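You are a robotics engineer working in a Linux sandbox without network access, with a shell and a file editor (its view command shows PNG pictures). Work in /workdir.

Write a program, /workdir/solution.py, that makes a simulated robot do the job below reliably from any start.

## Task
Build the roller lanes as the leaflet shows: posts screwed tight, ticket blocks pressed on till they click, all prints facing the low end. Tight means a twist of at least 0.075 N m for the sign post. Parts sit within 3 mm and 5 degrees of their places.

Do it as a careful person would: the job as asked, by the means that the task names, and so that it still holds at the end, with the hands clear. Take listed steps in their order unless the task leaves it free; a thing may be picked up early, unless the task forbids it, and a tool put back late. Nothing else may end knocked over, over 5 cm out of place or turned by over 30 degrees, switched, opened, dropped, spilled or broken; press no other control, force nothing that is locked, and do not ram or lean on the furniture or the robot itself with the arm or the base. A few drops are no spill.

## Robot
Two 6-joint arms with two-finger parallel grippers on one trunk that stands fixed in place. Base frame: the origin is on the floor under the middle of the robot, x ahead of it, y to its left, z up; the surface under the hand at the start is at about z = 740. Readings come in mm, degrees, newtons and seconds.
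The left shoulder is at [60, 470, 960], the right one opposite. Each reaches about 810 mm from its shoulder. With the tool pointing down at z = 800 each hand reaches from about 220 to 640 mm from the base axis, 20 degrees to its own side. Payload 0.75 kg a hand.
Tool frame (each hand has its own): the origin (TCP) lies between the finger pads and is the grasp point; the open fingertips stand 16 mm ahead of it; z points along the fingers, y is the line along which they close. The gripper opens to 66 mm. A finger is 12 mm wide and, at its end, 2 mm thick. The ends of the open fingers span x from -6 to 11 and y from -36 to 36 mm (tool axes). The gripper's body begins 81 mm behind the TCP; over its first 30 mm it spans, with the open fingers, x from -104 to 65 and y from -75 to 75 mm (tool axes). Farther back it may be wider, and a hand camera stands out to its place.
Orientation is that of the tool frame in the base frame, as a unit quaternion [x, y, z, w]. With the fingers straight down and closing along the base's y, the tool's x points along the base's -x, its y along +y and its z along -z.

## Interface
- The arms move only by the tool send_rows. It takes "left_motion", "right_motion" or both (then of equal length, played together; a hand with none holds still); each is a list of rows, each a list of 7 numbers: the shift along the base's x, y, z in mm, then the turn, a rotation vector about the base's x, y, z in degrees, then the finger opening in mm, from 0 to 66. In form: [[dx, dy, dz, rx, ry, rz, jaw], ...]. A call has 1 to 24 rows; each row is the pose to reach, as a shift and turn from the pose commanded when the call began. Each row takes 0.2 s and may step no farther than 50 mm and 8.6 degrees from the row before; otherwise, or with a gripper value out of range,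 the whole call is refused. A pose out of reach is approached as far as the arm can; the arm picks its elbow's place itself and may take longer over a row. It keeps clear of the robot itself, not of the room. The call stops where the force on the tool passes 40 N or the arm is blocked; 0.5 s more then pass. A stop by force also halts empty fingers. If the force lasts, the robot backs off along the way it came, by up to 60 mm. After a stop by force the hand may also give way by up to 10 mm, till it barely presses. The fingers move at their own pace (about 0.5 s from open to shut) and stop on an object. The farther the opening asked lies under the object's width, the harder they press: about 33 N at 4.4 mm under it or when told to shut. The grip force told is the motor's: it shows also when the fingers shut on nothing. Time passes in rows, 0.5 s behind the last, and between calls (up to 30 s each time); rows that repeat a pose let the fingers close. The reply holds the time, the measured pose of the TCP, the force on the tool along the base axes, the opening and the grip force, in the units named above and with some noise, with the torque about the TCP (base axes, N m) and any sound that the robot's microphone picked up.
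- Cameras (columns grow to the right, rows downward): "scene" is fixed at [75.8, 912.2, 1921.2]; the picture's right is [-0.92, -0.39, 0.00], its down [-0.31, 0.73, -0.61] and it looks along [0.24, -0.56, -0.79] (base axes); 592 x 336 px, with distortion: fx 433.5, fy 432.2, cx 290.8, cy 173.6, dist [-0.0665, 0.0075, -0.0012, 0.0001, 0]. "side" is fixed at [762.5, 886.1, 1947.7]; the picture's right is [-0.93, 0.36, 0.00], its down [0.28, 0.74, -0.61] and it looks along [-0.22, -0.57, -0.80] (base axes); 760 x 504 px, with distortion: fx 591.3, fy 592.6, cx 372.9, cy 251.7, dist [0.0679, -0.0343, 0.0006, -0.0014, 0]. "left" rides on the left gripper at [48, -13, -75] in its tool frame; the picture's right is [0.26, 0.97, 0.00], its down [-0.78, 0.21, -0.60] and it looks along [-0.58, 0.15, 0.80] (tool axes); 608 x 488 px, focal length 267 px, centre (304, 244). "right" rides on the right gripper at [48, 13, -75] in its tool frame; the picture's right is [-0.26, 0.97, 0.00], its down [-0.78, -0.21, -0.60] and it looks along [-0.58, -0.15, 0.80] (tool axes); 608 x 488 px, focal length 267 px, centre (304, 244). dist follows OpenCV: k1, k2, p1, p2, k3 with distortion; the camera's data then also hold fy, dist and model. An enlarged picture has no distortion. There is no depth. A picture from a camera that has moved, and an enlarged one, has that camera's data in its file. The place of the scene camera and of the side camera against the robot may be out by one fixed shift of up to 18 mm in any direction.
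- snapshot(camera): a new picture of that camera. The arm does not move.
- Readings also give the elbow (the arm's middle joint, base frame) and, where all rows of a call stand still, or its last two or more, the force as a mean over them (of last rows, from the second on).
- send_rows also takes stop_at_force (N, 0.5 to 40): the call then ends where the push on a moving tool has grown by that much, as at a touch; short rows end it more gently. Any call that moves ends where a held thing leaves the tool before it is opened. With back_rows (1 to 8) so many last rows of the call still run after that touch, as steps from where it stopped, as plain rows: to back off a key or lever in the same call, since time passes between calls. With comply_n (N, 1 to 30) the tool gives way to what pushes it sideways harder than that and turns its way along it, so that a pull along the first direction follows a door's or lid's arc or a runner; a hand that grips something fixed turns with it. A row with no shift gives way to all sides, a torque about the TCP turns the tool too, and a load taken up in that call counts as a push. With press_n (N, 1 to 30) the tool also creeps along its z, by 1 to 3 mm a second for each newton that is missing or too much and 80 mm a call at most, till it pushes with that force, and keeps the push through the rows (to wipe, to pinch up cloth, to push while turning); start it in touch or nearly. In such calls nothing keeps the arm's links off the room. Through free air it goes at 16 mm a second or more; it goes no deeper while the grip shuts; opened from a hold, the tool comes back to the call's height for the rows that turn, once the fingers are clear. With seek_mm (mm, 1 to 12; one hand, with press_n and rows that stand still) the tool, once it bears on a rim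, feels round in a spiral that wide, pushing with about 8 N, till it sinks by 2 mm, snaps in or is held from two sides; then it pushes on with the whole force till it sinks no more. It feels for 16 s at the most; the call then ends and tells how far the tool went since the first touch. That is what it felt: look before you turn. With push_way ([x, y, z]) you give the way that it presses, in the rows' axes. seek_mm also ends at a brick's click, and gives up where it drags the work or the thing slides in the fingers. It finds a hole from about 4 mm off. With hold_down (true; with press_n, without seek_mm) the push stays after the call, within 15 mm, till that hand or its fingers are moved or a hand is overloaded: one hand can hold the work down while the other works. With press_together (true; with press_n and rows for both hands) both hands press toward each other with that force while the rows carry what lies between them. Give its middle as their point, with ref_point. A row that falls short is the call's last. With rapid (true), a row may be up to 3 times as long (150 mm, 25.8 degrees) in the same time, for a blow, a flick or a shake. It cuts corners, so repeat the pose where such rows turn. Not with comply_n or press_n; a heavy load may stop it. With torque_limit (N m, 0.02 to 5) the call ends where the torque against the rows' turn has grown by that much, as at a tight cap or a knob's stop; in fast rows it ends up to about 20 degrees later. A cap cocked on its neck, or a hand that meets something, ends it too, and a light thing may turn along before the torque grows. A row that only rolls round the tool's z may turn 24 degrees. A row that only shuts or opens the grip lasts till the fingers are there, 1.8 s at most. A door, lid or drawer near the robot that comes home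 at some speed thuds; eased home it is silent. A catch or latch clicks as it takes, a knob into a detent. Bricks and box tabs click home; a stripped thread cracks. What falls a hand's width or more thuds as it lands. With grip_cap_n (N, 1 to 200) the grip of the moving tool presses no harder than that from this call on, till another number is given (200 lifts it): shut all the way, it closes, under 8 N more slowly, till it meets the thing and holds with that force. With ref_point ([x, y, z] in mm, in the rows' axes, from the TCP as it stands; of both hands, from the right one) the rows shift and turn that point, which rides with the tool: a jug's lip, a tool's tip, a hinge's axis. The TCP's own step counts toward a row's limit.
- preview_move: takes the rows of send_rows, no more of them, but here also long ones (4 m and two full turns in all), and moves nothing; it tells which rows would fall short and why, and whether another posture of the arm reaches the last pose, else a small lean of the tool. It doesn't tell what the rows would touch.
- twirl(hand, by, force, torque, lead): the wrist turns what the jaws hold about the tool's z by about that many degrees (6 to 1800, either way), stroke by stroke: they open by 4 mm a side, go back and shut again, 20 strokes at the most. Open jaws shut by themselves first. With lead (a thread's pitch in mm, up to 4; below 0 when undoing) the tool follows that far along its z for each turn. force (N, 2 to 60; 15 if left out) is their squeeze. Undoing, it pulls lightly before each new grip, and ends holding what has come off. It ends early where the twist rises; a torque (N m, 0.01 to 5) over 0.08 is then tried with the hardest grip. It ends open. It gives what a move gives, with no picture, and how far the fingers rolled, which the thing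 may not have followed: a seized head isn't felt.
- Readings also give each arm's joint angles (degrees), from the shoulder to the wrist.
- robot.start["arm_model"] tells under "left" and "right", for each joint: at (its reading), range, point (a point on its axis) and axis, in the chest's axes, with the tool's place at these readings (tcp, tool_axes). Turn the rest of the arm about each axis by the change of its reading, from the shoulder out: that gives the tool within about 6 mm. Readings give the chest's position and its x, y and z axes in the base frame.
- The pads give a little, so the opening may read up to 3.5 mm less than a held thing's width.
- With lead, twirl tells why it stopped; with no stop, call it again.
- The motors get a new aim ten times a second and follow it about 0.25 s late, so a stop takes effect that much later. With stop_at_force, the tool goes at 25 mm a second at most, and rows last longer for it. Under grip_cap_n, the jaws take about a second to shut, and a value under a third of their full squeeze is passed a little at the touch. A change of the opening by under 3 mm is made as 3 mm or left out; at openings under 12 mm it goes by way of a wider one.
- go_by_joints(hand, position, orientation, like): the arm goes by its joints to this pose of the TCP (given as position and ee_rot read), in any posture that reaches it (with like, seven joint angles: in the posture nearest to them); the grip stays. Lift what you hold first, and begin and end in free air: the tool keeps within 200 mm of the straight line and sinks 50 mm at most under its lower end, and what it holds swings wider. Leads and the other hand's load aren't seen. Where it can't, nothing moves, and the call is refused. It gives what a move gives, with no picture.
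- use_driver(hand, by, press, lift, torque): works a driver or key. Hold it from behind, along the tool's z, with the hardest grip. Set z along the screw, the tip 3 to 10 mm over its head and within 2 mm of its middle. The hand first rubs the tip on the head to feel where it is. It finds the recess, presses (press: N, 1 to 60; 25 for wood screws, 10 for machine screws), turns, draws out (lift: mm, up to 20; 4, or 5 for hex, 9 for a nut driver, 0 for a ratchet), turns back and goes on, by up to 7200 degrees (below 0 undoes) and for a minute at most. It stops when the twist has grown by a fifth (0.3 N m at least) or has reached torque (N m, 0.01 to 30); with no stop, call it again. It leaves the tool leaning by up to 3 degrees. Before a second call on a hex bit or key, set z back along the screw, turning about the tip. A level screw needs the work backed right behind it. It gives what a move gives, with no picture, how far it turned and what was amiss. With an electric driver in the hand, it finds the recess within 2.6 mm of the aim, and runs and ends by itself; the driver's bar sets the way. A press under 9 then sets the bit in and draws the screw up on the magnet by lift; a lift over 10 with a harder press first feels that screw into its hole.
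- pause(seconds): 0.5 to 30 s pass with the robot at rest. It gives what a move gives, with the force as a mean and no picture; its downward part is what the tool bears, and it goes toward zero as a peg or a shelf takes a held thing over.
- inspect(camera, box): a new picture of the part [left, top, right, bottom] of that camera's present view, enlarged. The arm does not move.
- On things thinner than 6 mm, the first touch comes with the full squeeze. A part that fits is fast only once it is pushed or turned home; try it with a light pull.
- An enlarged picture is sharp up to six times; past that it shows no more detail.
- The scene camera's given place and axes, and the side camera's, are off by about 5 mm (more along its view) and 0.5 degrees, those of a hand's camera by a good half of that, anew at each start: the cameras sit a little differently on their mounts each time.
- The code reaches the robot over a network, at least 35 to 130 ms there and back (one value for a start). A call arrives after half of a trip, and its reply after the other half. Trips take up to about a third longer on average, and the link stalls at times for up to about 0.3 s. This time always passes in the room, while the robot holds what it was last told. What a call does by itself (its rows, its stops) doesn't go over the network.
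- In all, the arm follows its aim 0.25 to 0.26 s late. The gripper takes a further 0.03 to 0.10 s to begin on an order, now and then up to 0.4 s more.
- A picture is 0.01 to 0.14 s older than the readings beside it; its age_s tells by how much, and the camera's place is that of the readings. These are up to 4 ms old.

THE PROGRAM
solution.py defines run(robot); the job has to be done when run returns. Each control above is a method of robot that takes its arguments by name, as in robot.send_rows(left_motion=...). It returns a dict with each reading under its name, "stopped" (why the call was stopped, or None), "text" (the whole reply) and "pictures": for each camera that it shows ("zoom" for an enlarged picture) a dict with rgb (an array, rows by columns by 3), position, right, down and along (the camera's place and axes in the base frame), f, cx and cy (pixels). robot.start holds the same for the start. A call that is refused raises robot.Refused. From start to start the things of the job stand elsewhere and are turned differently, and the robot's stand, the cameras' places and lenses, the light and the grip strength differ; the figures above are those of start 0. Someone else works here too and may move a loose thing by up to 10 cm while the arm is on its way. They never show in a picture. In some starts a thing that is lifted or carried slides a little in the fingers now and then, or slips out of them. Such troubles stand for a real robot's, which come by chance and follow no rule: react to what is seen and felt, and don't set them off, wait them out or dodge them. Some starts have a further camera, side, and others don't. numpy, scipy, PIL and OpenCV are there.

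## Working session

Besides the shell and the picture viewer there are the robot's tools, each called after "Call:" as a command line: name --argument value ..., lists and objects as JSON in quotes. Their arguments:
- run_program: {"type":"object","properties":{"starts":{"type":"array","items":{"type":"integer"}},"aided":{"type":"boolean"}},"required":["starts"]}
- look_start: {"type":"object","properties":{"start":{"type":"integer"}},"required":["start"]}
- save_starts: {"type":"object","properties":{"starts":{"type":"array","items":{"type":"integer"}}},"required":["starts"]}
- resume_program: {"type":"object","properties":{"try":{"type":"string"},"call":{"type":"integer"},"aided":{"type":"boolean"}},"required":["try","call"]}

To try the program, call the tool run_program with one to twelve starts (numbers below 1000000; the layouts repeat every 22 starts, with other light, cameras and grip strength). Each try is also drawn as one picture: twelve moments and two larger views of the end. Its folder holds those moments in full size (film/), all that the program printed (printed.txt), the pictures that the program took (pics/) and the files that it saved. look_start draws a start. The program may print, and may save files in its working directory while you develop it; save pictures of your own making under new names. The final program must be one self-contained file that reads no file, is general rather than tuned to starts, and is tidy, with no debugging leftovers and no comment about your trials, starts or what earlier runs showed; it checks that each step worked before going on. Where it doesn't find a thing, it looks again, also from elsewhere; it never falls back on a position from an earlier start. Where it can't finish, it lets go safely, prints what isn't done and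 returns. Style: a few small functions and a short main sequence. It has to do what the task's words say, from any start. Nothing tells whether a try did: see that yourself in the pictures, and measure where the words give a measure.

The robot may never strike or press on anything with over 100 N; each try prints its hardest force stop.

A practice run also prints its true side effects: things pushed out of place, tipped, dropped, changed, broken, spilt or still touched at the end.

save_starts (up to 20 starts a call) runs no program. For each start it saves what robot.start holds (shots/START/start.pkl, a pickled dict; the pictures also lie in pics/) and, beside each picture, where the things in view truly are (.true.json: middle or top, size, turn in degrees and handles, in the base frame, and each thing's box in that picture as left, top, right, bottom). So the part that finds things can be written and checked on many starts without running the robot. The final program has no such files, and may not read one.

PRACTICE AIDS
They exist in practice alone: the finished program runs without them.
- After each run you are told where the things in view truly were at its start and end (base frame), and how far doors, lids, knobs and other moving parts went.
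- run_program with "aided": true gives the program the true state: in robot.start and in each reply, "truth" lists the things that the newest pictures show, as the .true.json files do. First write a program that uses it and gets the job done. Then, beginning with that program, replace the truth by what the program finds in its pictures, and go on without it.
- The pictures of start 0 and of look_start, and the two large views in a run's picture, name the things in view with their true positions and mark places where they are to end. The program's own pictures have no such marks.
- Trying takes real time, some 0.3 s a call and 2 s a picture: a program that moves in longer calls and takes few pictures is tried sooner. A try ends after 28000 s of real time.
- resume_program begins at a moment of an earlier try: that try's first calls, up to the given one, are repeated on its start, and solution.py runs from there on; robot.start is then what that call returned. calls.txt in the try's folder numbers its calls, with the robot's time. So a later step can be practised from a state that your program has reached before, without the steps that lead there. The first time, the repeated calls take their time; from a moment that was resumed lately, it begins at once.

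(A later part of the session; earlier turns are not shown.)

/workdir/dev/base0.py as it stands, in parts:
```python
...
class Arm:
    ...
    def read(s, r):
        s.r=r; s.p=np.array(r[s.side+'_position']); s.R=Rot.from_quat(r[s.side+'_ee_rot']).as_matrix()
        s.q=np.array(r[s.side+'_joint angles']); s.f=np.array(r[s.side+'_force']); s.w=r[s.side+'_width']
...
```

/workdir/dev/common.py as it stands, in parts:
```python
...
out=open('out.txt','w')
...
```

```bash
cd /workdir; cat src/m_main.py; cat src/h_find.py; cat dev/common.py; cat tools/lr.py
```

```text
# ---------------------------------------------------------------- the job

ATTEMPTS = 16


def stand_back(bench):
    """Frees both hands from whatever they were doing; only a part from the holder that is needed next stays held."""
    for arm in sorted(bench.arms, key=lambda arm: bool(bench.held(arm))):
        with suppress(Trouble):
            arm.mishaps.append(arm.tool)
            arm.relax()
            if bench.held(arm) and arm.width < 1.2:
                bench.forget(bench.held(arm))
            if bench.held(arm):
                arm.line(raised(arm, arm.tool, 40), pace=6)
            elif length(arm.miss(arm.home)) > 30:
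                arm.grip(min(arm.width + 12, 66) if arm.jaw == 0 else arm.jaw)
                withdraw(arm)
    for arm in bench.arms:
        thing = bench.held(arm)
        needed = thing and thing.kind.name in SEATS["holder"] and thing.kind is undone(bench)[0][0]
        if thing and not (needed and bench.troubles < 2):
            get_rid_of(bench, thing)
        bench.park(arm)
        arm.grip(0 if bench.held(arm) else 66)


def look_over(bench):
    """Finds out anew where everything is; the first time the arms are calibrated as well."""
    if bench.things:
        stand_back(bench)
    else:
        for arm in bench.arms:
            snap(arm)
            arm.swing(arm.home)
    views = overview(bench)
    for arm in bench.arms:
        balance(arm, views)
    if not bench.things:
        learn_arms(bench, views)
    find_missing(bench, views, take_stock(bench, views))
    checkpoint(bench, "stock")


def undone(bench):
    """The steps of the leaflet that are still open: the kind of part, its seat and the part if it is in there."""
    return [(kind, seat, part) for kind, seat, part in bench.seats(bench.one("deck"))
            if not part or (kind.name in FASTENINGS and not part.fast)]


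def build(bench):
    if undone(bench) and not any(map(bench.held, bench.arms)):
        make_room(bench, undone(bench)[0][0])
        checkpoint(bench, "deck")
    while steps := undone(bench):
        kind, seat, part = steps[0]
        if part:
            FASTENINGS[kind.name](bench, part)
        else:
            install(bench, kind, seat)
        if part and not part.fast:
            raise Trouble("the %s isn't fast" % kind.name)
        bench.troubles = 0
        checkpoint(bench, kind.name)
    for arm in bench.arms:
        bench.park(arm)


def give_up(bench):
    """Lays down what is held, takes the hands away and tells what is left to do."""
    with suppress(Exception):
        stand_back(bench)
    steps = undone(bench) if bench.all("deck") else []
    words = [("fasten " if part else "set ") + kind.name for kind, _, part in steps]
    print("Not done:", ", ".join(words) or ("taking the hands away" if bench.all("deck") else "the whole job"))


def run(robot):
    bench = Bench(robot)
    for _ in range(ATTEMPTS):
        try:
            look_over(bench)
            return build(bench)
        except Exception as trouble:
            print("Trouble:", trouble)
            bench.troubles += 1
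        if bench.troubles == len(HEADINGS):
            break
    give_up(bench)


# ---------------------------------------------------------------- finding things

SURE, LIKELY, DOUBTFUL = 0.9, 0.66, 0.6
CHANCE = np.random.default_rng(0)


def mosaic(views, colours, z):
    """How much of some colours the views show over each cell of the table, at a height."""
    total, weight, grid = 0.0, 1e-16, np.float32(GRID + z * UP)
    for view in views:
        into = np.float32(inverse(view.camera))
        seen = cv2.transform(grid, into[:3])
        at = np.float32(view.pixels(seen))
        masks = np.uint8(np.dstack([view.clear, np.any([view.colours[colour] for colour in colours], 0)]))
        clear, coloured = cv2.split(cv2.remap(masks, at, None, cv2.INTER_NEAREST))
        trust = clear * (seen[..., 2] > 15) / np.einsum("ijk,ijk->ij", seen, seen) ** 2
        total, weight = total + trust * coloured, weight + trust
    return np.float32(total / weight)


def patches(mask, least, area):
    """The parts of a mask that are at least so wide and so large."""
    wide = grown(1 - grown(1 - np.uint8(mask), least / 2), least / 2)
    _, labels, stats, _ = cv2.connectedComponentsWithStats(wide)
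    return wide * (stats[labels, cv2.CC_STAT_AREA] * CELL ** 2 > area)


def filled(points, size=SIZE):
    return cv2.fillConvexPoly(np.zeros(size[::-1], np.float32), cv2.convexHull(np.int32(points)), 1)


def best_cover(mask, points):
    """The flat pose at which the outline of some points covers a mask best, with least of the mask around it."""
    half, best = int(length(points[:, :2]).max() / CELL) + 8, (-np.inf, None)
    for yaw in np.arange(0, 180, 6):
        inside = filled(np.rint(carry(flat(0, 0, 0, yaw), points)[:, :2] / CELL + half), (2 * half + 1,) * 2)
        around = grown(inside, 14) - grown(inside, 4)
        score = cv2.filter2D(mask, -1, inside / inside.sum() - 0.8 * around / around.sum(), borderType=0)
        at = np.unravel_index(score.argmax(), score.shape)
        if score[at] > best[0]:
            best = score[at], flat(*GRID[at], yaw)
    return best


def facing(camera, place, mark):
    """How squarely a camera looks at a mark."""
    middle, across, up, _ = mark
    return unit(carry(inverse(place), camera[:3, 3]) - middle) @ unit(np.cross(across, up))


def marks_agree(view, kind, place):
    """From 1 down to -1 for each mark in view: whether prints and holes show where they should, and only there."""
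    total, grid = 0.0, lattice((1, 1), (15, 15))
    for mark in kind.marks:
        middle, across, up, sign = mark
        seen = carry(inverse(view.camera) @ place, middle + grid @ [across, up])
        shown = view.shows(seen)
        if facing(view.camera, place, mark) > 0.3 and shown.mean() > 0.75:
            light = view.pick(view.smooth, view.pixels(seen[shown]))[:, :2].sum(1)
            ramp = np.c_[grid[shown], np.ones(len(light))]
            share, faint = (50, 0.38) if kind.name == "header" else (12, 0.11)
            dim, bright = np.percentile(light / (ramp @ np.linalg.lstsq(ramp, light, rcond=None)[0]), [share, 85])
            total += sign * np.clip(1.8 * ((1 - dim / bright) / faint - 1), -1, 1)
    return total


def best_fit(views, shape, guess, lattices, spread, hiders=(), reaches=(10, 6, 4, 3, 2, 2)):
    """The best fit from a guess and from scans round it, which grow wider while no fit is good."""
    fits = [Fit(views, shape, guess, spread, reaches, hiders)]
    for steps in lattices:
        starts = scan(views[0], shape, guess, steps, hiders)
        fits += [Fit(views, shape, start, spread, reaches, hiders) for start in starts]
        best = max(fits, key=lambda fit: fit.count * fit.share)
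        if best.share > 0.68:
            break
    return best


def challenge(views, shape, fit, steps, spread, hiders=()):
    """A fit, or a clearly better one that lies some steps off or is slid along the shape's length."""
    ways = unit(shape.edges[:, 1] - shape.edges[:, 0])
    along = ways[abs(ways @ np.linalg.eigh(np.cov(shape.cloud.T))[1][:, 2]).argmax()]
    for moves, tries in ((steps, 12), (np.outer(np.arange(-45, 45, 0.5), np.r_[along, 0, 0, 0]), 3)):
        starts = scan(views[-1], shape, fit.place, moves, hiders, tries) if fit.share < 0.86 else []
        rivals = [Fit(views, shape, start, spread, (8, 5, 3, 2, 2), hiders) for start in starts]
        better = [rival for rival in rivals if rival.share > max(fit.share + 0.08, 0.6) and rival.count > fit.count]
        fit = max(better, key=lambda rival: rival.count * rival.share, default=fit)
        if better: say("  challenged %.2f" % fit.share)
    return fit


def consensus(views, kind, shape, base, rest, hiders):
    """How well the nearest views show a thing that rests near a base, and the pose that they give it."""
    def worth(view):
        seen = carry(inverse(view.camera) @ base @ rest, shape.cloud)
        return view.shows(seen).mean() ** 2 / length(seen).mean()

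    views, steps = sorted(views, key=worth)[-3:], flat_lattice(10, 9, 4, 3)
    fits = [best_fit([view], shape.at(rest), base, [steps], (4, 4, 3, 1, 2, 3), hiders, (5, 3, 2)) for view in views]
    weights = np.array([fit.count * fit.share for fit in fits]) + 1e-6
    shares = [fit.share + 0.1 * marks_agree(view, kind, fit.place @ rest) for view, fit in zip(views, fits)]
    step = np.average([step_of(inverse(base) @ fit.place) for fit in fits], 0, weights)
    return np.average(shares, weights=weights), stepped(base, step) @ rest


def locate(views, kind, shape, count, free, ground, hiders):
    """Scores and places for so many things of a kind on the free cells of the table, or for as many as show."""
    outlines, places = [carry(rest, kind.painted.cloud) for rest in kind.rests[:3]], []
    masks = [mosaic(views, kind.colours, TABLE + np.clip(14, top / 2, top)) for top in np.max(outlines, 1)[:, 2]]
    for _ in range(count + 3):
        found = []
        for rest, points, mask in zip(kind.rests, outlines, masks):
            cover, where = best_cover(mask * free, points)
            covered = filled(cells(carry(where, points)))
            for flip in (0, 180) if cover > 0.3 else ():
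                base = where @ flat(0, 0, np.average(ground.clip(0, TRAY_TOP), weights=covered), flip)
                share, place = consensus(views, kind, shape, base, rest, hiders)
                found.append((share + 0.2 * cover - kind.unusual * (rest is not kind.rests[0]), place, covered))
        if not found or sum(score > SURE for score, _ in places) == count:
            break
        score, place, covered = max(found, key=lambda f: f[0])
        free = free * (1 - grown(covered, 2))
        places.append((score, place))
    say("  locate", kind.name, np.array([score for score, _ in places]))
    return [(score, place) for score, place in sorted(places, key=lambda p: -p[0])[:count] if score > LIKELY]


def unexplained(view, colour, things, free):
    """What speaks for a stray part at each pixel over the free cells: colour and edges that no known part explains."""
    into, ends = inverse(view.camera), GRID[::50, ::50].reshape(-1, 3) + TABLE * UP
    ends = ends[carry(into, ends)[:, 2] > 50]
    warp = cv2.findHomography(np.float32(cells(ends)), view.pixels(carry(into, ends)))[0]
    seen = view.clear * cv2.warpPerspective(np.float32(free), warp, tuple(view.size))
    parts = sum(view.cover(thing.shape, into @ thing.place) for thing in things if thing.kind.entry)
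    known = cv2.dilate(np.uint8(parts), np.ones((5, 5))) > 0
    coloured = cv2.dilate(cv2.erode(np.uint8(view.colours[colour]), np.ones((3, 3))), np.ones((7, 7)))
    return np.float32([seen * np.where(known, 0.2 * coloured, 1.3 * coloured - 0.3),
                       seen * np.where(known, 0.3, 1) * length(view.slopes)]).transpose(1, 2, 0)


def twins(kind, place):
    """The poses that give a part much the same outline: slid along and rolled round its length, and end for end."""
    sizes = np.ptp(kind.shape.cloud, axis=0)
    across, _, along = np.eye(3)[np.argsort(sizes)]
    slides = [pose(share * sizes * along) for share in (-0.2, 0, 0.2)]
    return np.array([place @ a @ b @ c for a, b, c in itertools.product(slides, spins(along, 45), spins(across, 180))])


def breed(views, signs, kind, tops, spots, turns, spreads, edges):
    """Evolves lines of poses of a part that rests on some tops; gives the best of each line and how well it shows."""
    points = CHANCE.choice(kind.shape.cloud, 70)
    weights = np.c_[kind.painted.distance(points) < 0.1, np.full(len(points), edges)] / len(points)
    for spread in spreads:
        cloud = (points - kind.pivot) @ turns.swapaxes(-1, -2) + spots[..., None, :]
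        gap = (cloud[..., 2] - under(tops, cloud)).min(-1)
        fall = (gap - gap.clip(0, 14))[..., None] * UP
        cloud, spots = cloud - fall[..., None, :], spots - fall
        blurred = [cv2.GaussianBlur(sign, (0, 0), spread / 2) for sign in signs]
        shown = sum(view.pick(sign, view.pixels(carry(inverse(view.camera), cloud)))
                    for view, sign in zip(views, blurred))
        scores = (shown * weights).sum((-2, -1)) * np.exp(-((spots[..., 2] - under(tops, spots)) / 130) ** 2)
        best = np.arange(len(scores))[:, None], np.argsort(-scores)[:, np.arange(250) % min(scores.shape[1], 25)]
        spots, turns = spots[best], turns[best]
        found = sorted(zip(scores.max(1), map(pose, spots[:, 0], turns[:, 0])), key=lambda find: -find[0])
        noise = CHANCE.normal(0, spread, (2, *spots.shape)) * CHANCE.uniform(size=(*spots.shape[:2], 1))
        spots, turns = spots + noise[0], turn(1.5 * noise[1].reshape(-1, 3)).reshape(turns.shape) @ turns
    return found


def hunt(views, kind, things, free):
    """Rough poses for a part where most of its colour is unexplained."""
    signs, tops = [unexplained(view, kind.colours[0], things, free) for view in views], -grown(-heights(things), 4)
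    spots = GRID[free * grown(tops, 50) > TABLE]
    turns = Rotation.random(30000, 0).as_matrix().reshape(15, -1, 3, 3)
    score, place = breed(views, signs, kind, tops, CHANCE.choice(spots, turns.shape[:2]), turns, (12, 10, 8), 0)[0]
    say("  hunt", kind.name, "%.2f" % score, place[:3, 3])
    if score < 0.2:
        return []
    turns = turns[:, :600]
    place = breed(views, signs, kind, tops, np.tile(place[:3, 3], (15, 600, 1)), turns, (10, 8, 6, 5, 4, 3), 0.5)[0][1]
    lines = twins(kind, place)[:, None]
    found = breed(views, signs, kind, tops, lines[..., :3, 3], lines[..., :3, :3], (8, 6, 5, 4, 3, 3, 2, 2), 2)
    return [place @ pose(-kind.pivot) for _, place in found[:8]]


def make_out(views, kind, guesses, hiders):
    """How well the views show a part in the best of some rough poses, and the pose that they give it."""
    def worth(view):
        return len(view.samples(kind.shape, guesses[0], hiders)[0])

    near, centred = sorted(views, key=worth)[-5:], kind.shape.at(pose(-kind.middle))
    fits = [Fit(near, centred, guess @ pose(kind.middle), (4, 4, 4, 6, 6, 6), (10, 6, 4, 3), hiders)
            for guess in guesses]
    place = max(fits, key=lambda fit: fit.count * fit.share).place
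    base = flat(*place[:3, 3], yaw_of(place))
    share, place = consensus(near, kind, kind.shape, base, inverse(base) @ place @ pose(-kind.middle), hiders)
    inside = carry(place, (kind.painted.cloud + kind.pivot) / 2)
    tint = np.median([view.pick(view.colours[kind.colours[0]], view.pixels(carry(inverse(view.camera), inside))).mean()
                      for view in near])
    buried = sum((shape.distance(carry(inverse(at), inside)) < 0).mean() for shape, at in hiders)
    say("    tint", "%.2f %.2f %.2f" % (share, tint, buried))
    return share - max(0.3 - tint, 0) - 3 * max(buried - 0.03, 0), place
import pickle, time, os, traceback
np.set_printoptions(precision=2, suppress=True, linewidth=200)
LOG=[]
out=open('out.txt','w')
CALLS=[0]; T0=time.time()
def say(*a): print(*a,file=out,flush=True)
def slim(r): return {a:b for a,b in r.items() if a not in('pictures','truth','arm_model')}
def state(A,tag=''):
    r=A.reply; say(tag,'F',A.force,'M',r[A.side+'_torque'],'w',A.width,r[A.side+'_grasp_force'],r['stopped'] or '',words(r))
def words(r):
    return ' | '.join(l for l in r['text'].split('\n') if not l.startswith(('left_','right_','chest','truth','clock','stopped: None','right joints allow','left joints allow')))[:400]
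SHOWN=[0]; LIMIT=[8]; BENCH=[None]
def show(views,things,hiders=()):
    ims=[]
    for view in views:
        im=(255*(view.rgb[:,:,::-1]/255.)**.75).astype(np.uint8)
        for shape,where in things:
            P,D=view.samples(shape,where,hiders,6)
            for u in view.pixels(carry(inverse(view.camera)@where,P)): cv2.circle(im,(int(u[0]*16),int(u[1]*16)),12,(0,0,255),-1,cv2.LINE_AA,4)
        ims.append(cv2.resize(im,(im.shape[1]*488//im.shape[0],488)))
    LOG.append(dict(kind='show',n=SHOWN[0]+1,places=[w for _,w in things]))
    SHOWN[0]+=1; cv2.imwrite('s%03d.jpg'%SHOWN[0],np.hstack(ims)); say('    [s%03d]'%SHOWN[0])
_snap=snap
def snap(A,box=None,tag=''):
    v=_snap(A,box)
    LOG.append(dict(kind='pic',side=A.side,read=A.read.copy(),width=A.width,tag=tag,n=SHOWN[0]+1,pic=dict(rgb=cv2.imencode('.jpg',v.rgb,[1,97])[1],f=v.focal,cx=v.centre[0]+.5,cy=v.centre[1]+.5,**dict(zip(('right','down','along','position'),(A.forward(A.read)@pose(A.mounts[-1][:3],A.mounts[-1][3:]))[:3].T))))); return v
START=os.getcwd().split('start')[-1]
class Spy:
    def __init__(s,robot): s.robot=robot; s.start=robot.start; s.Refused=robot.Refused; s.last=robot.start
    def __getattr__(s,name):
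        def call(**k):
            CALLS[0]+=1; r=s.last=getattr(s.robot,name)(**k); w=words(r)
            if name=='send_rows' and w: say('    <%d>'%CALLS[0],w)
            return r
        return call
NAMES={'post':'sign post','rail':'side rail','roller':'roller','stop':'front stop','header':'header sign','yellow block':'block','orange block':'block'}
def audit(B,tag):
    if 'truth' not in B.robot.start or not B.things: return
    T=B.robot.snapshot(camera='scene')['truth']; D=[t for t in T if t['name']=='lane deck']
    if not D: return say('  AUDIT no deck')
    d=B.one('deck').place; yaw=D[0]['yaw']; d2=flat(*D[0]['centre'][:2],DECK_TOP,yaw)
    say('  AUDIT deck',step_of(inverse(d)@d2),[(t['name'],carry(inverse(d2),t['centre']).round().tolist(),(t['yaw']-yaw+90)%360-90,t['tilt']) for t in T if NAMES.get(tag,'?') in t['name'] and abs(carry(inverse(d2),t['centre'])[:2]).max()<145])
def census(B):
    if 'truth' not in B.robot.start or not B.things: return
    T=B.robot.snapshot(camera='scene')['truth']; d=inverse(B.one('deck').place); odd=[]
    for t in T:
        own=[x for x in B.things if NAMES.get(x.kind.name,'?') in t['name'] and x.kind.entry]
        if own and (m:=min(length(x.middle-t['centre']) for x in own))>14: odd.append('%s %d,%d,%d (deck %d,%d,%d) yaw %d tilt %d off %d'%(t['name'],*t['centre'],*carry(d,t['centre']),t['yaw'],t['tilt'],m))
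    say('  CENSUS',len(T),odd); LOG.append(dict(kind='truth',n=SHOWN[0]+1,truth=T))
def checkpoint(B,tag=''):
    robot=B.robot
    audit(B,tag) if tag not in('stock','deck') else census(B)
    if 'clock' not in robot.last: robot.pause(seconds=0.5)
    say('== call',CALLS[0],'clock',robot.last['clock'],'real %.0f'%(time.time()-T0),tag); keep=[(A.reply,) for A in B.arms]
    B.robot=None
    for A in B.arms: A.robot=None; A.reply=None
    things=B.things; index=lambda f:None if f is None else f.side if isinstance(f,Arm) else things.index(f)
    d=dict(calls=CALLS[0],arms=[dict(A.__dict__) for A in B.arms],bench={k:v for k,v in B.__dict__.items() if k not in('arms','things')},things=[(t.kind.name,index(t.fixture),{k:v for k,v in t.__dict__.items() if k not in('kind','shape','fixture')}) for t in things])
    pickle.dump(d,open('/workdir/tmp/ck/%s_%.2f.pkl'%(START,robot.last['clock']),'wb')); pickle.dump(d,open('ck%04d.pkl'%CALLS[0],'wb'))
    B.robot=robot
    for A,(r,) in zip(B.arms,keep): A.robot=robot; A.reply=r
def save(B,name):
    things=B.things; index=lambda f:None if f is None else f.side if isinstance(f,Arm) else things.index(f)
    pickle.dump(dict(calls=CALLS[0],arms=[{k:v for k,v in A.__dict__.items() if k not in('robot','reply')} for A in B.arms],bench={k:v for k,v in B.__dict__.items() if k not in('arms','things','robot')},things=[(t.kind.name,index(t.fixture),{k:v for k,v in t.__dict__.items() if k not in('kind','shape','fixture')}) for t in things]),open(name,'wb'))
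_find_stray=find_stray
def find_stray(B,*a):
    save(B,'stray%03d.pkl'%(SHOWN[0]+1)); return _find_stray(B,*a)
def restore(B,d):
    for A,own in zip(B.arms,d['arms']): A.__dict__.update({k:v for k,v in own.items() if k not in('robot','reply')})
    B.__dict__.update({k:v for k,v in d['bench'].items() if k!='robot'}); B.things=[Thing(KINDS[n],None) for n,_,_ in d['things']]
    for t,(_,f,own) in zip(B.things,d['things']): t.__dict__.update(own); t.fixture=None if f is None else B.arms[f=='right'] if isinstance(f,str) else B.things[f]
    CALLS[0]=d['calls']
def setup(robot):
    B=Bench(robot); name='/workdir/tmp/ck/%s_%.2f.pkl'%(START,robot.start['clock'])
    if robot.start['clock']>0: restore(B,pickle.load(open(name,'rb'))); return B
    look_over(B); return B
def main(robot):
    B=Bench(robot); fresh=robot.start['clock']>0
    if fresh: restore(B,pickle.load(open('/workdir/tmp/ck/%s_%.2f.pkl'%(START,robot.start['clock']),'rb')))
    total=0; BENCH[0]=B
    while B.troubles<4 and total<LIMIT[0]:
        try:
            if not fresh: look_over(B)
            fresh=False; build(B); say('DONE troubles',total); print('DONE',total); return
        except (Trouble,robot.Refused) as t:
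            say('TROUBLE',t,[(f.name,f.lineno) for f in traceback.extract_tb(t.__traceback__)][1:]); B.troubles+=1; total+=1; fresh=False
            for A in B.arms: show([snap(A)],[])
            census(B); save(B,'tr%04d.pkl'%CALLS[0])
    give_up(B); say('GAVE UP'); print('GAVE UP')
_take=Arm.take
def take(self,reply):
    _take(self,reply)
    if hasattr(self,'aim'): LOG.append(dict(kind='take',side=self.side,aim=self.aim.copy(),read=self.read.copy(),r=slim(reply),call=CALLS[0]))
Arm.take=take
def run(robot):
    try: main(Spy(robot))
    except Exception: say(traceback.format_exc()); print(traceback.format_exc()[-300:])
    finally: pickle.dump(LOG,open('log.pkl','wb'))
def peek(A,name):
    if 'truth' in A.robot.start:
        T=A.robot.snapshot(camera='scene')['truth']; say('      TRUE',[(t['centre'],t['yaw'],t['tilt']) for t in T if t['name']==name])
from off import *
import off
def load(run,start='*'):
    d=glob.glob('/workdir/runs/%03d_start%s'%(run,start))[0]; s=int(d.split('start')[-1]); B=Bench(FakeRobot(s%22 if s%22<20 else 0)); L=pickle.load(open(d+'/log.pkl','rb'))
    return d,B,L
def restore(B,d):
    d=pickle.load(open(d,'rb'))
    for A,own in zip(B.arms,d['arms']): A.__dict__.update({k:v for k,v in own.items() if k not in('robot','reply')})
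    B.__dict__.update({k:v for k,v in d['bench'].items() if k!='robot'}); B.things=[Thing(KINDS[n],None) for n,_,_ in d['things']]
    for t,(_,f,own) in zip(B.things,d['things']): t.__dict__.update(own); t.fixture=None if f is None else B.arms[f=='right'] if isinstance(f,str) else B.things[f]
def views(B,L,n):
    A=dict(zip(('left','right'),B.arms)); return [view_of(A,e) for e in L if e['kind']=='pic' and e['n']==n]
def before(d,B,n):
    """restores the last checkpoint before picture n"""
    import re
    call=None
    for l in open(d+'/out.txt'):
        if l.startswith('== call'): call=int(l.split()[2])
        if '[s%03d]'%n in l: break
    restore(B,d+'/ck%04d.pkl'%call)
_restore=restore
def restore(B,d):
    _restore(B,d)
```

```bash
cd /workdir; for r in runs/04[0-4]_start*; do awk -v r=$r '/^plan stop/{f=1} f&&/held stop/{print r, $0; f=0}' $r/out.txt; done | sed 's/runs\///' | tr -s ' ' | cut -c1-110
```

```text
040_start69 held stop 0.83 195 [ 0.19 0.77 -1.55 -0.08 -0.22 -0.19]
040_start69 held stop 0.82 231 [ 3.32 1.12 -0.99 2.49 0.33 -0.17]
040_start71 held stop 0.74 192 [-0.63 0.81 -0.57 1.68 -0.69 -1.08]
040_start71 held stop 0.76 230 [ 0.1 0.67 -2.09 0.53 0.75 -0.02]
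040_start73 held stop 0.84 221 [ 0.69 0.39 -1.29 0.55 0.08 0.23]
040_start73 held stop 0.78 230 [-0.12 0.38 -2.31 1.09 2.38 0.73]
040_start74 held stop 0.90 229 [ 0.48 -0.84 -2.19 -0.8 0.05 0.03]
040_start74 held stop 0.79 203 [ 0.54 -0.8 -3.53 -1.14 1.47 0.31]
040_start75 held stop 0.82 208 [ 0.44 0.4 -1.25 1.31 0.89 0.12]
040_start75 held stop 0.77 280 [-0.23 0.14 -2.71 0.37 0.24 0.55]
040_start76 held stop 0.85 316 [ 0.13 0.44 -2.1 0.81 0.13 -0.14]
040_start76 held stop 0.77 193 [ 0.77 0.14 -0.56 0.2 -0.19 0.22]
041_start72 held stop 0.91 243 [ 0.53 0.66 -1.02 1.05 -0. 0.04]
041_start72 held stop 0.90 264 [ 0.05 0.59 -0.93 0.64 0.27 0.2 ]
041_start74 held stop 0.82 201 [ 0.52 -0.33 -1.75 0.6 0.03 0.21]
041_start74 held stop 0.89 216 [ 0.54 -0.5 -1.71 -0.42 0.33 0.24]
041_start77 held stop 0.76 267 [-0.54 -0.11 -1.46 -0.31 -0.17 0.3 ]
041_start77 held stop 0.65 191 [-0.18 0.66 -6.09 0.8 0.87 0.19]
041_start79 held stop 0.88 206 [ 0.61 0.67 -2.07 0.4 -0.01 -0.17]
041_start79 held stop 0.87 208 [ 0.23 0.82 -1.57 1.84 -0.2 0. ]
041_start80 held stop 0.87 317 [ 0.51 0.49 -2.07 0.49 0.58 -0.05]
041_start80 held stop 0.73 233 [-0.69 0.31 1.22 1.11 -2.79 -0.52]
041_start81 held stop 0.89 237 [ 0.24 0.46 -2.45 -0.08 -0.91 -0.32]
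041_start81 held stop 0.88 227 [ 0.28 0.6 -2.32 0.52 -1.07 -0.47]
041_start82 held stop 0.75 255 [ 0.1 -1.08 -3.11 0.84 0.42 0.05]
041_start82 held stop 0.69 227 [ 4. -0.37 -9.1 -0.33 1.33 0.26]
041_start93 held stop 0.74 195 [-0.53 0.28 -0.59 -0.04 -1.96 0.06]
041_start93 held stop 0.80 224 [-0.12 0.48 -2.21 0.47 0.32 0.37]
042_start100 held stop 0.75 243 [ 0.51 0.12 -2.72 -0.07 0.05 -0.04]
042_start100 held stop 0.80 202 [ 0.28 -0.15 -1.93 -0.14 -0.01 0.08]
042_start83 held stop 0.83 251 [-0.02 0.15 -0.71 0.37 -0.42 0.2 ]
042_start83 held stop 0.86 415 [ 1.03 0.12 -1.53 -1.44 -3.01 -0.49]
042_start85 held stop 0.83 212 [-0.01 0.12 -1.98 -0.03 -0.04 0.1 ]
042_start85 held stop 0.78 198 [ 0.5 0.12 -2.28 -0.6 0.12 0.09]
042_start88 held stop 0.79 236 [ 0.53 -0.02 -1.73 0.37 0.51 0.11]
042_start88 held stop 0.76 216 [ 0.09 0.28 -1.28 1.62 -0.6 -0.05]
042_start89 held stop 0.84 200 [ 0.28 0.55 -1.7 0.22 -0.05 -0.06]
042_start89 held stop 0.89 235 [ 0.45 0.62 -1.74 0.88 0.26 0.07]
042_start92 held stop 0.78 197 [-0.27 0.74 5.11 0.32 0.85 -0.08]
042_start92 held stop 0.75 258 [ 1.07 0.75 -2.14 0.93 -0.14 0.72]
043_start106 held stop 0.84 173 [ 0.32 1.07 -1.5 0.32 -0.44 -0.32]
043_start106 held stop 0.63 85 [ 0.29 0.25 0.32 -0.23 1.27 0.35]
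043_start90 held stop 0.72 175 [ 1.18 1.42 -8.88 1.61 5.32 0.11]
043_start90 held stop 0.73 180 [-0.15 -0.14 -1.06 0.68 0.41 0.06]
043_start94 held stop 0.81 218 [ 0.12 0.11 -1.24 -0.06 -0.04 0.3 ]
043_start94 held stop 0.83 273 [ 1.46 0.41 -1.84 0.93 -0.02 0.24]
043_start95 held stop 0.79 225 [ 0.49 0.17 -1.64 0.65 0.37 0.4 ]
043_start95 held stop 0.85 255 [-0.93 0.55 -1.64 0.41 1.36 0.3 ]
043_start96 held stop 0.89 236 [ 0.37 -0.46 -1.89 -0.84 0.19 0.37]
043_start96 held stop 0.79 201 [ 0.27 0.88 -8.48 0.06 0.89 0.52]
043_start97 held stop 0.87 210 [ 0.55 -0.24 -2.02 -0.17 0. 0.02]
043_start97 held stop 0.82 250 [-0.35 -0.07 -0.75 -0.44 -1.61 -0.16]
043_start98 held stop 0.90 243 [-0.01 0.22 -2. 0.83 0.93 0.2 ]
043_start98 held stop 0.74 181 [ 2.48 0.19 -0.27 0.34 -1.62 -0.09]
043_start99 held stop 0.89 270 [ 0.05 0.04 -1.65 -0.52 0.57 0.2 ]
043_start99 held stop 0.84 228 [ 1.99 0.23 -1.24 -0.12 -0.74 -0.14]
044_start101 held stop 0.85 222 [ 0.29 0.37 1.75 0.25 0.55 -0.05]
044_start101 held stop 0.74 185 [ 0.69 0.4 -3.04 -0.29 0.02 -0.14]
044_start102 held stop 0.78 292 [ 0.46 1.3 -4.18 0.75 -1.91 -0.37]
044_start102 held stop 0.79 245 [-1. 0.78 -0.68 1.34 -5.35 -0.59]
044_start103 held stop 0.91 215 [ 0.37 0.33 -1.6 0.4 0.26 -0.21]
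044_start103 held stop 0.87 204 [ 0.55 0.42 -2.17 0.41 0.18 -0.16]
044_start104 held stop 0.69 171 [ 0.04 1.18 -10.87 2.62 1.5 0.43]
044_start104 held stop 0.88 245 [-0.45 -0.07 -5.96 0.64 0.99 0.62]
044_start105 held stop 0.78 197 [-0.92 -0.25 -1.7 -0.12 1.34 0.6 ]
044_start105 held stop 0.89 263 [-1.58 -0.01 2.85 -0.34 3.88 -0.18]
044_start107 held stop 0.86 213 [ 0.09 0.29 -1.28 -0.4 0.16 -0.02]
044_start107 held stop 0.82 210 [ 0.12 0.49 -1.01 0.66 -0.25 0.04]
044_start128 held stop 0.84 217 [-1.22 0.73 -1.69 0.71 1.58 0.48]
044_start128 held stop 0.84 249 [-0.67 0.97 -0.89 1.36 1.27 0.69]
044_start137 held stop 0.87 194 [-0.38 0.5 -0.33 0.09 -1.92 0.16]
044_start137 held stop 0.88 246 [-1.08 0.52 -2.02 0.47 0.94 0.6 ]
```

```bash
cd /workdir; cat > tools/t110.py <<'E'
import glob,re,numpy as np
def nums(s): return [float(x) for x in re.findall(r'-?\d+\.?\d*(?:e-?\d+)?',s)]
for d in sorted(glob.glob('/workdir/runs/0[34]*_start*')):
    try: L=open(d+'/out.txt').read().split('\n')
    except: continue
    on=False; rec=[]
    for l in L:
        if l.startswith('plan stop'): on=True; z=0; rec=[]
        if not on: continue
        if 'held stop' in l: v=nums(l); z+=v[4]; rec.append('| z%.1f(%.2f)'%(z,v[0]))
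        if l.startswith('    [s') and rec and rec[-1].startswith('|'): rec.append(l.strip())
        if 'lowered' in l: v=nums(l); rec.append('low %.1f F%.0f'%(v[2],v[5]))
        if 'seat stop' in l: v=nums(l); rec.append('seat %.1f'%v[4])
        if l.startswith(('== call','TROUBLE')):
            on=False; s=' '.join(rec)
            if s.count('|')>1 or abs(z+1.7)>2.5 or 'TROUBLE' in l or any(float(x)<-5 for x in re.findall(r'low (\S+)',s)): print(d.split('/')[-1],s,l[:40] if 'TROUBLE' in l else '')
E
python3 tools/t110.py; cat src/g_world.py | sed -n 1,110p
```

```text
031_start11 | z-3.1(0.80) [s102] low -13.4 F7 | z-2.7(0.82) [s105] low -13.6 F9 | z-3.0(0.75) [s108] low -0.3 F6 seat 0.3 
031_start17 | z-2.5(0.90) [s103] low -15.9 F4 | z-2.2(0.87) [s106] low -24.4 F-1 | z-2.3(0.90) [s109] low -32.2 F-1 | z-3.6(0.92) [s112] low -43.7 F-0 | z-3.9(0.90) [s115] low -15.2 F6 | z-4.0(0.92) [s118] low -51.4 F0 | z-3.4(0.90) [s121] TROUBLE the stop doesn't go in [('build'
032_start19 | z1.7(0.67) [s105] low -1.8 F10 seat -0.2 
032_start33 | z-1.3(0.86) [s118] low -50.6 F6 | z-1.6(0.83) [s121] low -2.3 F14 seat 0.1 
032_start9 | z-2.3(0.85) [s107] low -16.8 F6 | z-2.7(0.84) [s110] low -4.9 F8 seat 0.9 
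033_start28  TROUBLE dropped for practice [('build', 
033_start28 | z4.9(0.60) [s116] | z5.4(0.80) [s118] low -1.5 F10 TROUBLE the stop lay badly [('build', 19
036_start45 | z-0.9(0.82) [s100] low -9.3 F8 | z-3.0(0.91) [s103] low -16.3 F7 | z-3.0(0.88) [s106] low -2.6 F9 seat 0.4 
036_start45 | z-0.0(0.84) [s111] low -14.0 F8 | z-1.7(0.94) [s114] low -16.9 F6 | z-1.5(0.86) [s117] low -50.7 F7 | z-2.5(0.85) [s120] low -17.2 F7 | z-4.6(0.76) [s123] low -16.0 F6 | z-4.1(0.79) [s126] low -15.1 F6 | z-4.0(0.78) [s129] low -1.4 F5 seat 0.3 
036_start46 | z3.2(0.65) [s125] low -0.7 F8 seat 2.5 
036_start52 | z3.3(0.80) [s130] low -6.3 F21 seat -0.6 
036_start52 | z0.5(0.83) [s135] low -18.8 F10 | z4.2(0.85) [s138] low -2.5 F11 seat 0.4 
036_start54 | z-2.1(0.89) [s109] low -9.5 F7 | z-3.3(0.93) [s112] low -2.0 F7 seat 3.1 
037_start58 | z-0.8(0.94) [s115] low -15.5 F7 | z-2.5(0.83) [s118] low -16.8 F9 | z-1.1(0.94) [s121] low -2.2 F14 seat 1.2 
037_start60 | z-6.3(0.70) [s123] low -11.2 F8 | z-10.6(0.68) [s126] low -16.6 F9 | z-11.4(0.48) [s129] low -18.3 F10 | z-10.4(0.67) [s132] low -15.9 F9 | z-10.9(0.62) [s135] low -15.5 F10 | z-11.5(0.62) [s138] low -15.8 F7 | z-12.0(0.68) [s141] low -18.1 F9 TROUBLE the stop doesn't go in [('build'
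037_start60 | z-5.0(0.63) [s160] low -51.0 F8 | z-2.6(0.78) [s163] low -51.5 F7 | z-14.3(0.69) [s166] | z-2.1(0.77) [s168] | z0.2(0.69) [s170] | z-2.5(0.62) [s172] | z-7.2(0.62) [s174] TROUBLE the stop is not where it was [('
037_start62 | z-1.8(0.77) [s115] low -15.8 F7 | z-1.6(0.70) [s118] low -15.6 F7 | z-0.9(0.76) [s121] low -15.8 F7 | z0.2(0.81) [s124] low -15.5 F7 | z-1.4(0.78) [s127] low -16.6 F6 | z-1.2(0.77) [s130] low -14.2 F7 | z0.5(0.81) [s133] low -13.6 F7 TROUBLE the stop doesn't go in [('build'
037_start63 | z5.3(0.74) [s106] low 4.2 F5 seat 5.3 TROUBLE the stop doesn't sit well [('bui
037_start63 | z4.7(0.72) [s114] low -2.8 F15 seat -0.5 
037_start78 | z1.4(0.87) [s129] low -2.7 F5 seat -0.3 
037_start78 | z0.3(0.75) [s134] low -14.7 F8 | z-0.1(0.76) [s137] low -2.6 F4 seat -0.8 
037_start84 | z6.9(0.51) [s111] low 2.6 F3 seat 2.0 
039_start115 | z1.2(0.75) [s112] low -3.1 F6 seat 0.2 
039_start115 | z2.9(0.73) [s117] low -3.6 F7 seat 0.8 
039_start67 | z-1.7(0.95) [s100] low -15.4 F6 | z-2.5(0.91) [s103] low -15.5 F7 | z-2.9(0.91) [s106] low -4.4 F15 seat -0.8 
039_start68 | z-1.0(0.88) [s117] low -9.5 F8 | z-2.3(0.91) [s120] low -2.1 F15 seat 1.0 
039_start70 | z-2.6(0.81) [s105] low -13.7 F9 | z-2.6(0.83) [s108] low -14.7 F7 | z-0.9(0.81) [s111] low -5.3 F4 seat 1.4 
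040_start71 | z-0.6(0.74) [s127] low -12.2 F9 | z1.1(0.79) [s131] | z2.3(0.94) [s134] | z1.8(0.75) [s136] low -17.4 F7 | z2.9(0.73) [s140] | z3.9(0.78) [s143] | z5.3(0.91) [s146] | z4.2(0.75) [s148] low -36.1 F2 | z3.8(0.77) [s152] low 0.3 F4 seat 0.5 
040_start73 | z-2.3(0.78) [s140] low -17.6 F11 | z2.4(0.79) [s144] low -2.9 F10 seat 1.5 
040_start74 | z-3.5(0.79) [s125] low -9.8 F11 | z4.2(0.85) [s129] low -3.6 F11 seat 2.3 
040_start75 | z-1.2(0.82) [s123] low -12.7 F10 | z-2.1(0.78) [s127] low -12.1 F10 | z-2.5(0.91) [s131] low -15.1 F7 | z-3.0(0.91) [s134] low -17.2 F9 | z-2.3(0.88) [s137] low -53.4 F9 | z-2.6(0.90) [s141] low -23.8 F7 | z-2.5(0.90) [s145] low -15.4 F8 | z-3.4(0.91) [s149] low -16.7 F7 TROUBLE the stop doesn't go in [('build'
040_start76 | z-2.1(0.85) [s141] low -16.0 F6 | z-2.0(0.87) [s145] low -15.4 F8 | z-1.7(0.89) [s149] low -15.5 F7 | z-1.9(0.92) [s153] low -16.0 F8 | z-2.0(0.91) [s156] low -3.1 F11 seat -2.8 
041_start72 | z-0.9(0.90) [s099] low -12.2 F9 | z-1.1(0.92) [s102] low -14.8 F9 | z-1.0(0.89) [s105] low -1.5 F4 seat 3.2 
041_start77 | z-6.1(0.65) [s112] low -18.9 F9 | z-1.5(0.75) [s115] low -1.4 F5 seat -2.8 
041_start80 | z1.2(0.73) [s107] low -9.6 F8 | z-1.2(0.82) [s110] low -1.5 F8 seat -2.4 
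041_start82 | z-9.1(0.69) [s125] low -29.3 F8 | z-8.4(0.41) [s128] | z-13.7(0.83) [s131] | z-12.4(0.80) [s133] | z-17.0(0.72) [s135] low -5.2 F12 seat -3.7 
042_start100 | z-2.7(0.75) [s118] low -11.7 F8 | z-2.3(0.80) [s121] low -1.9 F12 seat 0.2 
042_start83 | z-1.5(0.86) [s105] low -14.0 F10 | z-0.3(0.82) [s108] low -12.5 F9 | z-0.9(0.80) [s111] low -1.5 F7 seat 0.7 
042_start88 | z-1.3(0.76) [s121] low -3.0 F7 seat 6.0 TROUBLE the stop doesn't sit well [('bui
042_start89 | z-1.7(0.89) [s105] low -44.0 F7 | z-3.0(0.85) [s108] low -16.6 F5 | z-4.6(0.88) [s111] | z-3.7(0.70) [s113] | z-2.7(0.70) [s115] | z-2.9(0.88) [s117] low -1.8 F10 seat 1.0 
042_start92 | z5.1(0.78) [s096] low -11.2 F7 | z4.9(0.79) [s099] low -1.9 F15 seat 0.9 
043_start106 | z0.3(0.63) [s146] | z1.7(0.73) [s148] low -20.9 F8 | z5.2(0.82) [s151] low -15.5 F7 | z5.0(0.85) [s154] low -4.2 F9 seat 0.1 
043_start90 | z-8.9(0.72) [s103] low -17.8 F9 | z-1.6(0.81) [s106] low -2.2 F8 seat 0.8 
043_start95 | z-1.6(0.85) [s116] low -15.6 F7 | z-1.1(0.91) [s119] low -15.9 F7 | z-0.6(0.91) [s122] low -2.5 F8 seat -0.2 
043_start96 | z-8.5(0.79) [s126] low -7.2 F22 seat -3.6 
043_start97 | z-0.8(0.82) [s111] low -12.5 F9 | z-1.0(0.82) [s114] low -14.9 F5 | z1.0(0.84) [s117] low -2.1 F6 seat 0.9 
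043_start98 | z-2.0(0.90) [s129] low -17.3 F8 | z-2.0(0.90) [s132] low -17.7 F9 | z-2.2(0.90) [s135] low -17.1 F8 | z-2.4(0.87) [s138] low -3.8 F13 seat 0.7 
043_start98 | z-0.3(0.74) [s143] low -14.7 F6 | z-0.2(0.79) [s146] low -2.4 F5 seat 3.8 
044_start101 | z1.8(0.85) [s104] low -1.5 F6 seat 0.4 
044_start102 | z-4.2(0.78) [s092] low -14.9 F9 | z-3.9(0.81) [s095] low -3.9 F12 seat 0.8 
044_start104 | z-10.9(0.69) [s107] low -10.3 F18 | z-2.5(0.88) [s110] low -27.8 F6 | z-2.2(0.92) [s113] low -1.0 F5 seat 2.4 
044_start104 | z-6.0(0.88) [s118] | z-6.9(0.88) [s121] low -22.4 F7 | z-5.6(0.85) [s124] low -8.5 F7 seat 1.9 
044_start105 | z2.9(0.89) [s106] low -16.1 F7 | z5.5(0.90) [s109] low -14.4 F7 | z5.5(0.89) [s112] low -14.3 F7 | z5.0(0.90) [s115] low -14.7 F8 | z5.3(0.93) [s118] low -11.8 F10 | z4.1(0.93) [s121] low -13.2 F0 | z5.5(0.90) [s124] low -17.5 F1 | z5.1(0.89) [s127] low -19.9 F0 TROUBLE the stop doesn't go in [('build'
044_start107 | z-1.3(0.86) [s112] low -7.7 F9 seat 1.1 
044_start128 | z-1.7(0.84) [s102] low -15.6 F8 | z-1.3(0.80) [s105] low -2.9 F5 seat 0.4 
044_start137 | z-0.3(0.87) [s128] low -13.7 F6 | z-0.6(0.86) [s131] low -1.3 F7 seat 0.9 
044_start137 | z-2.0(0.88) [s136] low -15.2 F6 | z-3.6(0.85) [s139] low -15.2 F9 | z-2.6(0.89) [s142] low -16.7 F7 | z-1.6(0.79) [s145] low -34.1 F1 | z-2.4(0.83) [s148] low -40.9 F0 | z-3.2(0.84) [s151] low -26.2 F0 | z-2.6(0.89) [s154] low -33.8 F1 | z-3.4(0.85) [s157] low -4.6 F7 seat -0.3 


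# ---------------------------------------------------------------- the things on the table

PALM_SPANS = [((-30, 30), (-75, 75), (-111, -78)), ((-28, 28), (-58, 58), (-78, -62)),
              ((-104, -30), (-25, 25), (-135, -81)), ((30, 66), (-32, 32), (-100, -64)),
              ((-42, 42), (-42, 42), (-235, -111))]
PALM = Shape([corners(*spans) for spans in PALM_SPANS])
PALM_POINTS = np.vstack([corners(*(np.linspace(a, b, (b - a) // 26 + 2) for a, b in spans)) for spans in PALM_SPANS])


@lru_cache(maxsize=32)
def hand(opening):
    return fingers(opening) + PALM


def apart(one, here, other, there):
    """About how far two shapes are from each other."""
    into = inverse(here) @ there
    return min(one.distance(carry(into, other.cloud)).min(), other.distance(carry(inverse(into), one.cloud)).min())


def spins(axis, step):
    return np.array([pose(by=axis * degrees) for degrees in range(0, 360, step)])


def pinch(points, axis, width, depth, cost=0.0, rolls=(np.eye(4),), step=10):
    """Grips that close along an axis, from all sides: the tool's pose, the point held, the width and a cost."""
    first = np.cross(axis, Z if axis[2] == 0 else X)
    frame = pose(by=np.column_stack([first, axis, np.cross(first, axis)]))
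    flips = spins(Z, 180) if len(rolls) == 1 else [np.eye(4)]
    return [(roll @ pose(point) @ frame @ flip @ tilt @ pose((-2.5, 0, -depth)), point, width, cost)
            for point in points for roll in rolls for flip in flips for tilt in spins(Y, step)]


class Kind:
    """A sort of thing: its shape, its colours, how it can lie, its way into its seat, its grips and symmetries.

    The way is the height at which it enters, the height under which it is home, and the push that it may need.
    A mark is a patch on a face (its middle and two half sides) that bears a print or a hole (1) or is plain (-1).
    """

    def __init__(self, name, shape, colours, rests=(0 * X,), way=(0, 0, 0), grips=(), same=(np.eye(4),), marks=()):
        self.name, self.shape, self.colours, (self.entry, self.home, self.push) = name, shape, colours.split(), way
        self.same, self.marks, self.unusual = np.array(same), marks, 0.25 * (name == "header")
        self.painted = Shape(shape.solids[1:]) if name == "stop" else shape
        self.middle, self.pivot = ((cloud.min(0) + cloud.max(0)) / 2 for cloud in (shape.cloud, self.painted.cloud))
        self.rests = [pose(by=by) @ pose(-self.pivot) for by in rests]
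        self.rests = [shifted(rest, -carry(rest, shape.cloud)[:, 2].min() * UP) for rest in self.rests]
        self.grips, self.points, self.widths, self.costs = (np.array([grip[k] for grip in grips]) for k in range(4))

    @cached_property
    def likeness(self):
        """For each grip a number that it shares with those that the part's symmetry makes the same."""
        alike = (self.same[:, None] @ self.grips).reshape(len(self.same), -1, 16)
        return (alike @ np.sqrt(np.arange(2, 18))).min(0).round(3)

    def sits(self, place, seat):
        """Whether a part in this pose is true in a seat, if not yet quite down."""
        points = carry(inverse(seat) @ place, self.shape.cloud)
        rise = np.clip((points - self.shape.cloud)[:, 2].mean(), 0, self.home)
        return self.shape.distance(points - rise * Z).max() < 4

    def opening(self, k, play=12):
        return min(self.widths[k] + play, 66)

    @lru_cache(maxsize=None)
    def fits(self, k):
        """Whether the open hand in this grip stays clear of the part itself."""
        return apart(hand(self.opening(k)), self.grips[k], self.shape, np.eye(4)) > 1.5


ROLLS, SPINS = spins(X, 15), spins(Z, 15)
BLOCK_GRIPS = (pinch([(0, 0, 21)], Y, 18, 6) + pinch([(x, 0, 24) for x in (-18, -9, 0, 9, 18)], Y, 18, 8, 0.4)
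               + pinch([(x, 0, 28) for x in (-12, 0, 12)], Y, 18, 10, 1, step=5)
               + pinch([(x, 0, 16) for x in (-18, 0, 18)], Z, 32, 11, 0.2)
               + pinch([(x, y, 16) for x in (-18, 0, 18) for y in (-4, 4)], Z, 32, 11, 0.7)
               + pinch([(x, y, 16) for x in (-24, 24) for y in (-3, 3)], Z, 32, 11, 1.2)
               + pinch([(0, y, 16) for y in (-3, 3)], X, 60, 11, 2))
BLOCK_RESTS = [0 * X, 90 * X, 90 * Y, 180 * X, -90 * X, -90 * Y]
BLOCK_MARKS = [((0, -9, 16), 24 * X, 12 * Z, 1), ((0, 9, 16), 12 * Z, 24 * X, -1),
               ((0, 0, 0), 5 * Y, 9 * X, 1), ((0, 0, 32), 9 * X, 5 * Y, -1)]
KINDS = {kind.name: kind for kind in (
    Kind("deck", DECK, "dark grey"),
    Kind("mat", TRAY, "blue white"),
    Kind("holder", HOLDER, "blue grey dark red"),
    Kind("post", POST, "pale grey dark", [90 * X], (11.5, 7.5, 7), same=SPINS,
         grips=pinch([(0, 0, 70)], Y, 15, 6, 0, SPINS) + pinch([(0, 0, 92), (0, 0, 44)], Y, 15, 6, 0.3, SPINS)
         + pinch([(0, 0, 25)], Y, 15, 6, 1, SPINS)),
    Kind("rail", RAIL, "pale grey dark", [90 * Y, -90 * Y], (11, 2.5, 8),
         grips=pinch([(0, 12, 27), (0, -36, 22)], X, 16, 5) + pinch([(0, 60, 32), (0, -78, 42)], X, 16, 5, 0.8)
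         + pinch([(0, 12, 20)], Z, 40, 10, 1)),
    Kind("roller", ROLLER, "white", way=(24.5, 9, 0), same=np.concatenate([ROLLS, ROLLS @ flat(0, 0, 0, 180)]),
         grips=pinch([(0, 0, 0)], Y, 22, 9.5, 0, ROLLS) + pinch([(0, 0, 0)], Y, 22, 13, 0.5, ROLLS)
         + pinch([(-22, 0, 0), (22, 0, 0)], Y, 22, 13, 0.8, ROLLS)),
    Kind("stop", STOP, "red", [90 * X], (50.5, 9, 0), same=spins(Z, 180),
         grips=pinch([(0, 0, 42)], Y, 9, 7) + pinch([(-24, 0, 42), (24, 0, 42)], Y, 9, 7, 0.8)
         + pinch([(-30, 0, 30), (0, 0, 30), (30, 0, 30)], Z, 60, 14, 1)),
    Kind("yellow block", BLOCK, "yellow", BLOCK_RESTS, (12, 5, 6), BLOCK_GRIPS, marks=BLOCK_MARKS),
    Kind("orange block", BLOCK, "orange", BLOCK_RESTS, (12, 5, 6), BLOCK_GRIPS, marks=BLOCK_MARKS),
    Kind("header", HEADER, "navy", [0 * X, 90 * X, -122 * X], (19, 8, 0),
         marks=[((0, -14, 25), 75 * X, 12 * Z, 1), ((0, -10, 28), 9 * Z, 75 * X, -1)],
         grips=pinch([(0, -12, 34)], Y, 4, 4) + pinch([(-35, -12, 34), (35, -12, 34)], Y, 4, 4, 0.5)
         + pinch([(-70, -12, 34), (70, -12, 34)], Y, 4, 4, 1.2)
         + pinch([(x, -11, 25) for x in (-40, 0, 40)], Z, 50, 5, 1)
         + pinch([(x, -8, 25) for x in (-40, 0, 40)], Z, 50, 10, 2.5)
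         + pinch([(x, -12, 43) for x in (-50, 0, 50)], Y, 4, 6, 1.5)))}


class Thing:
```

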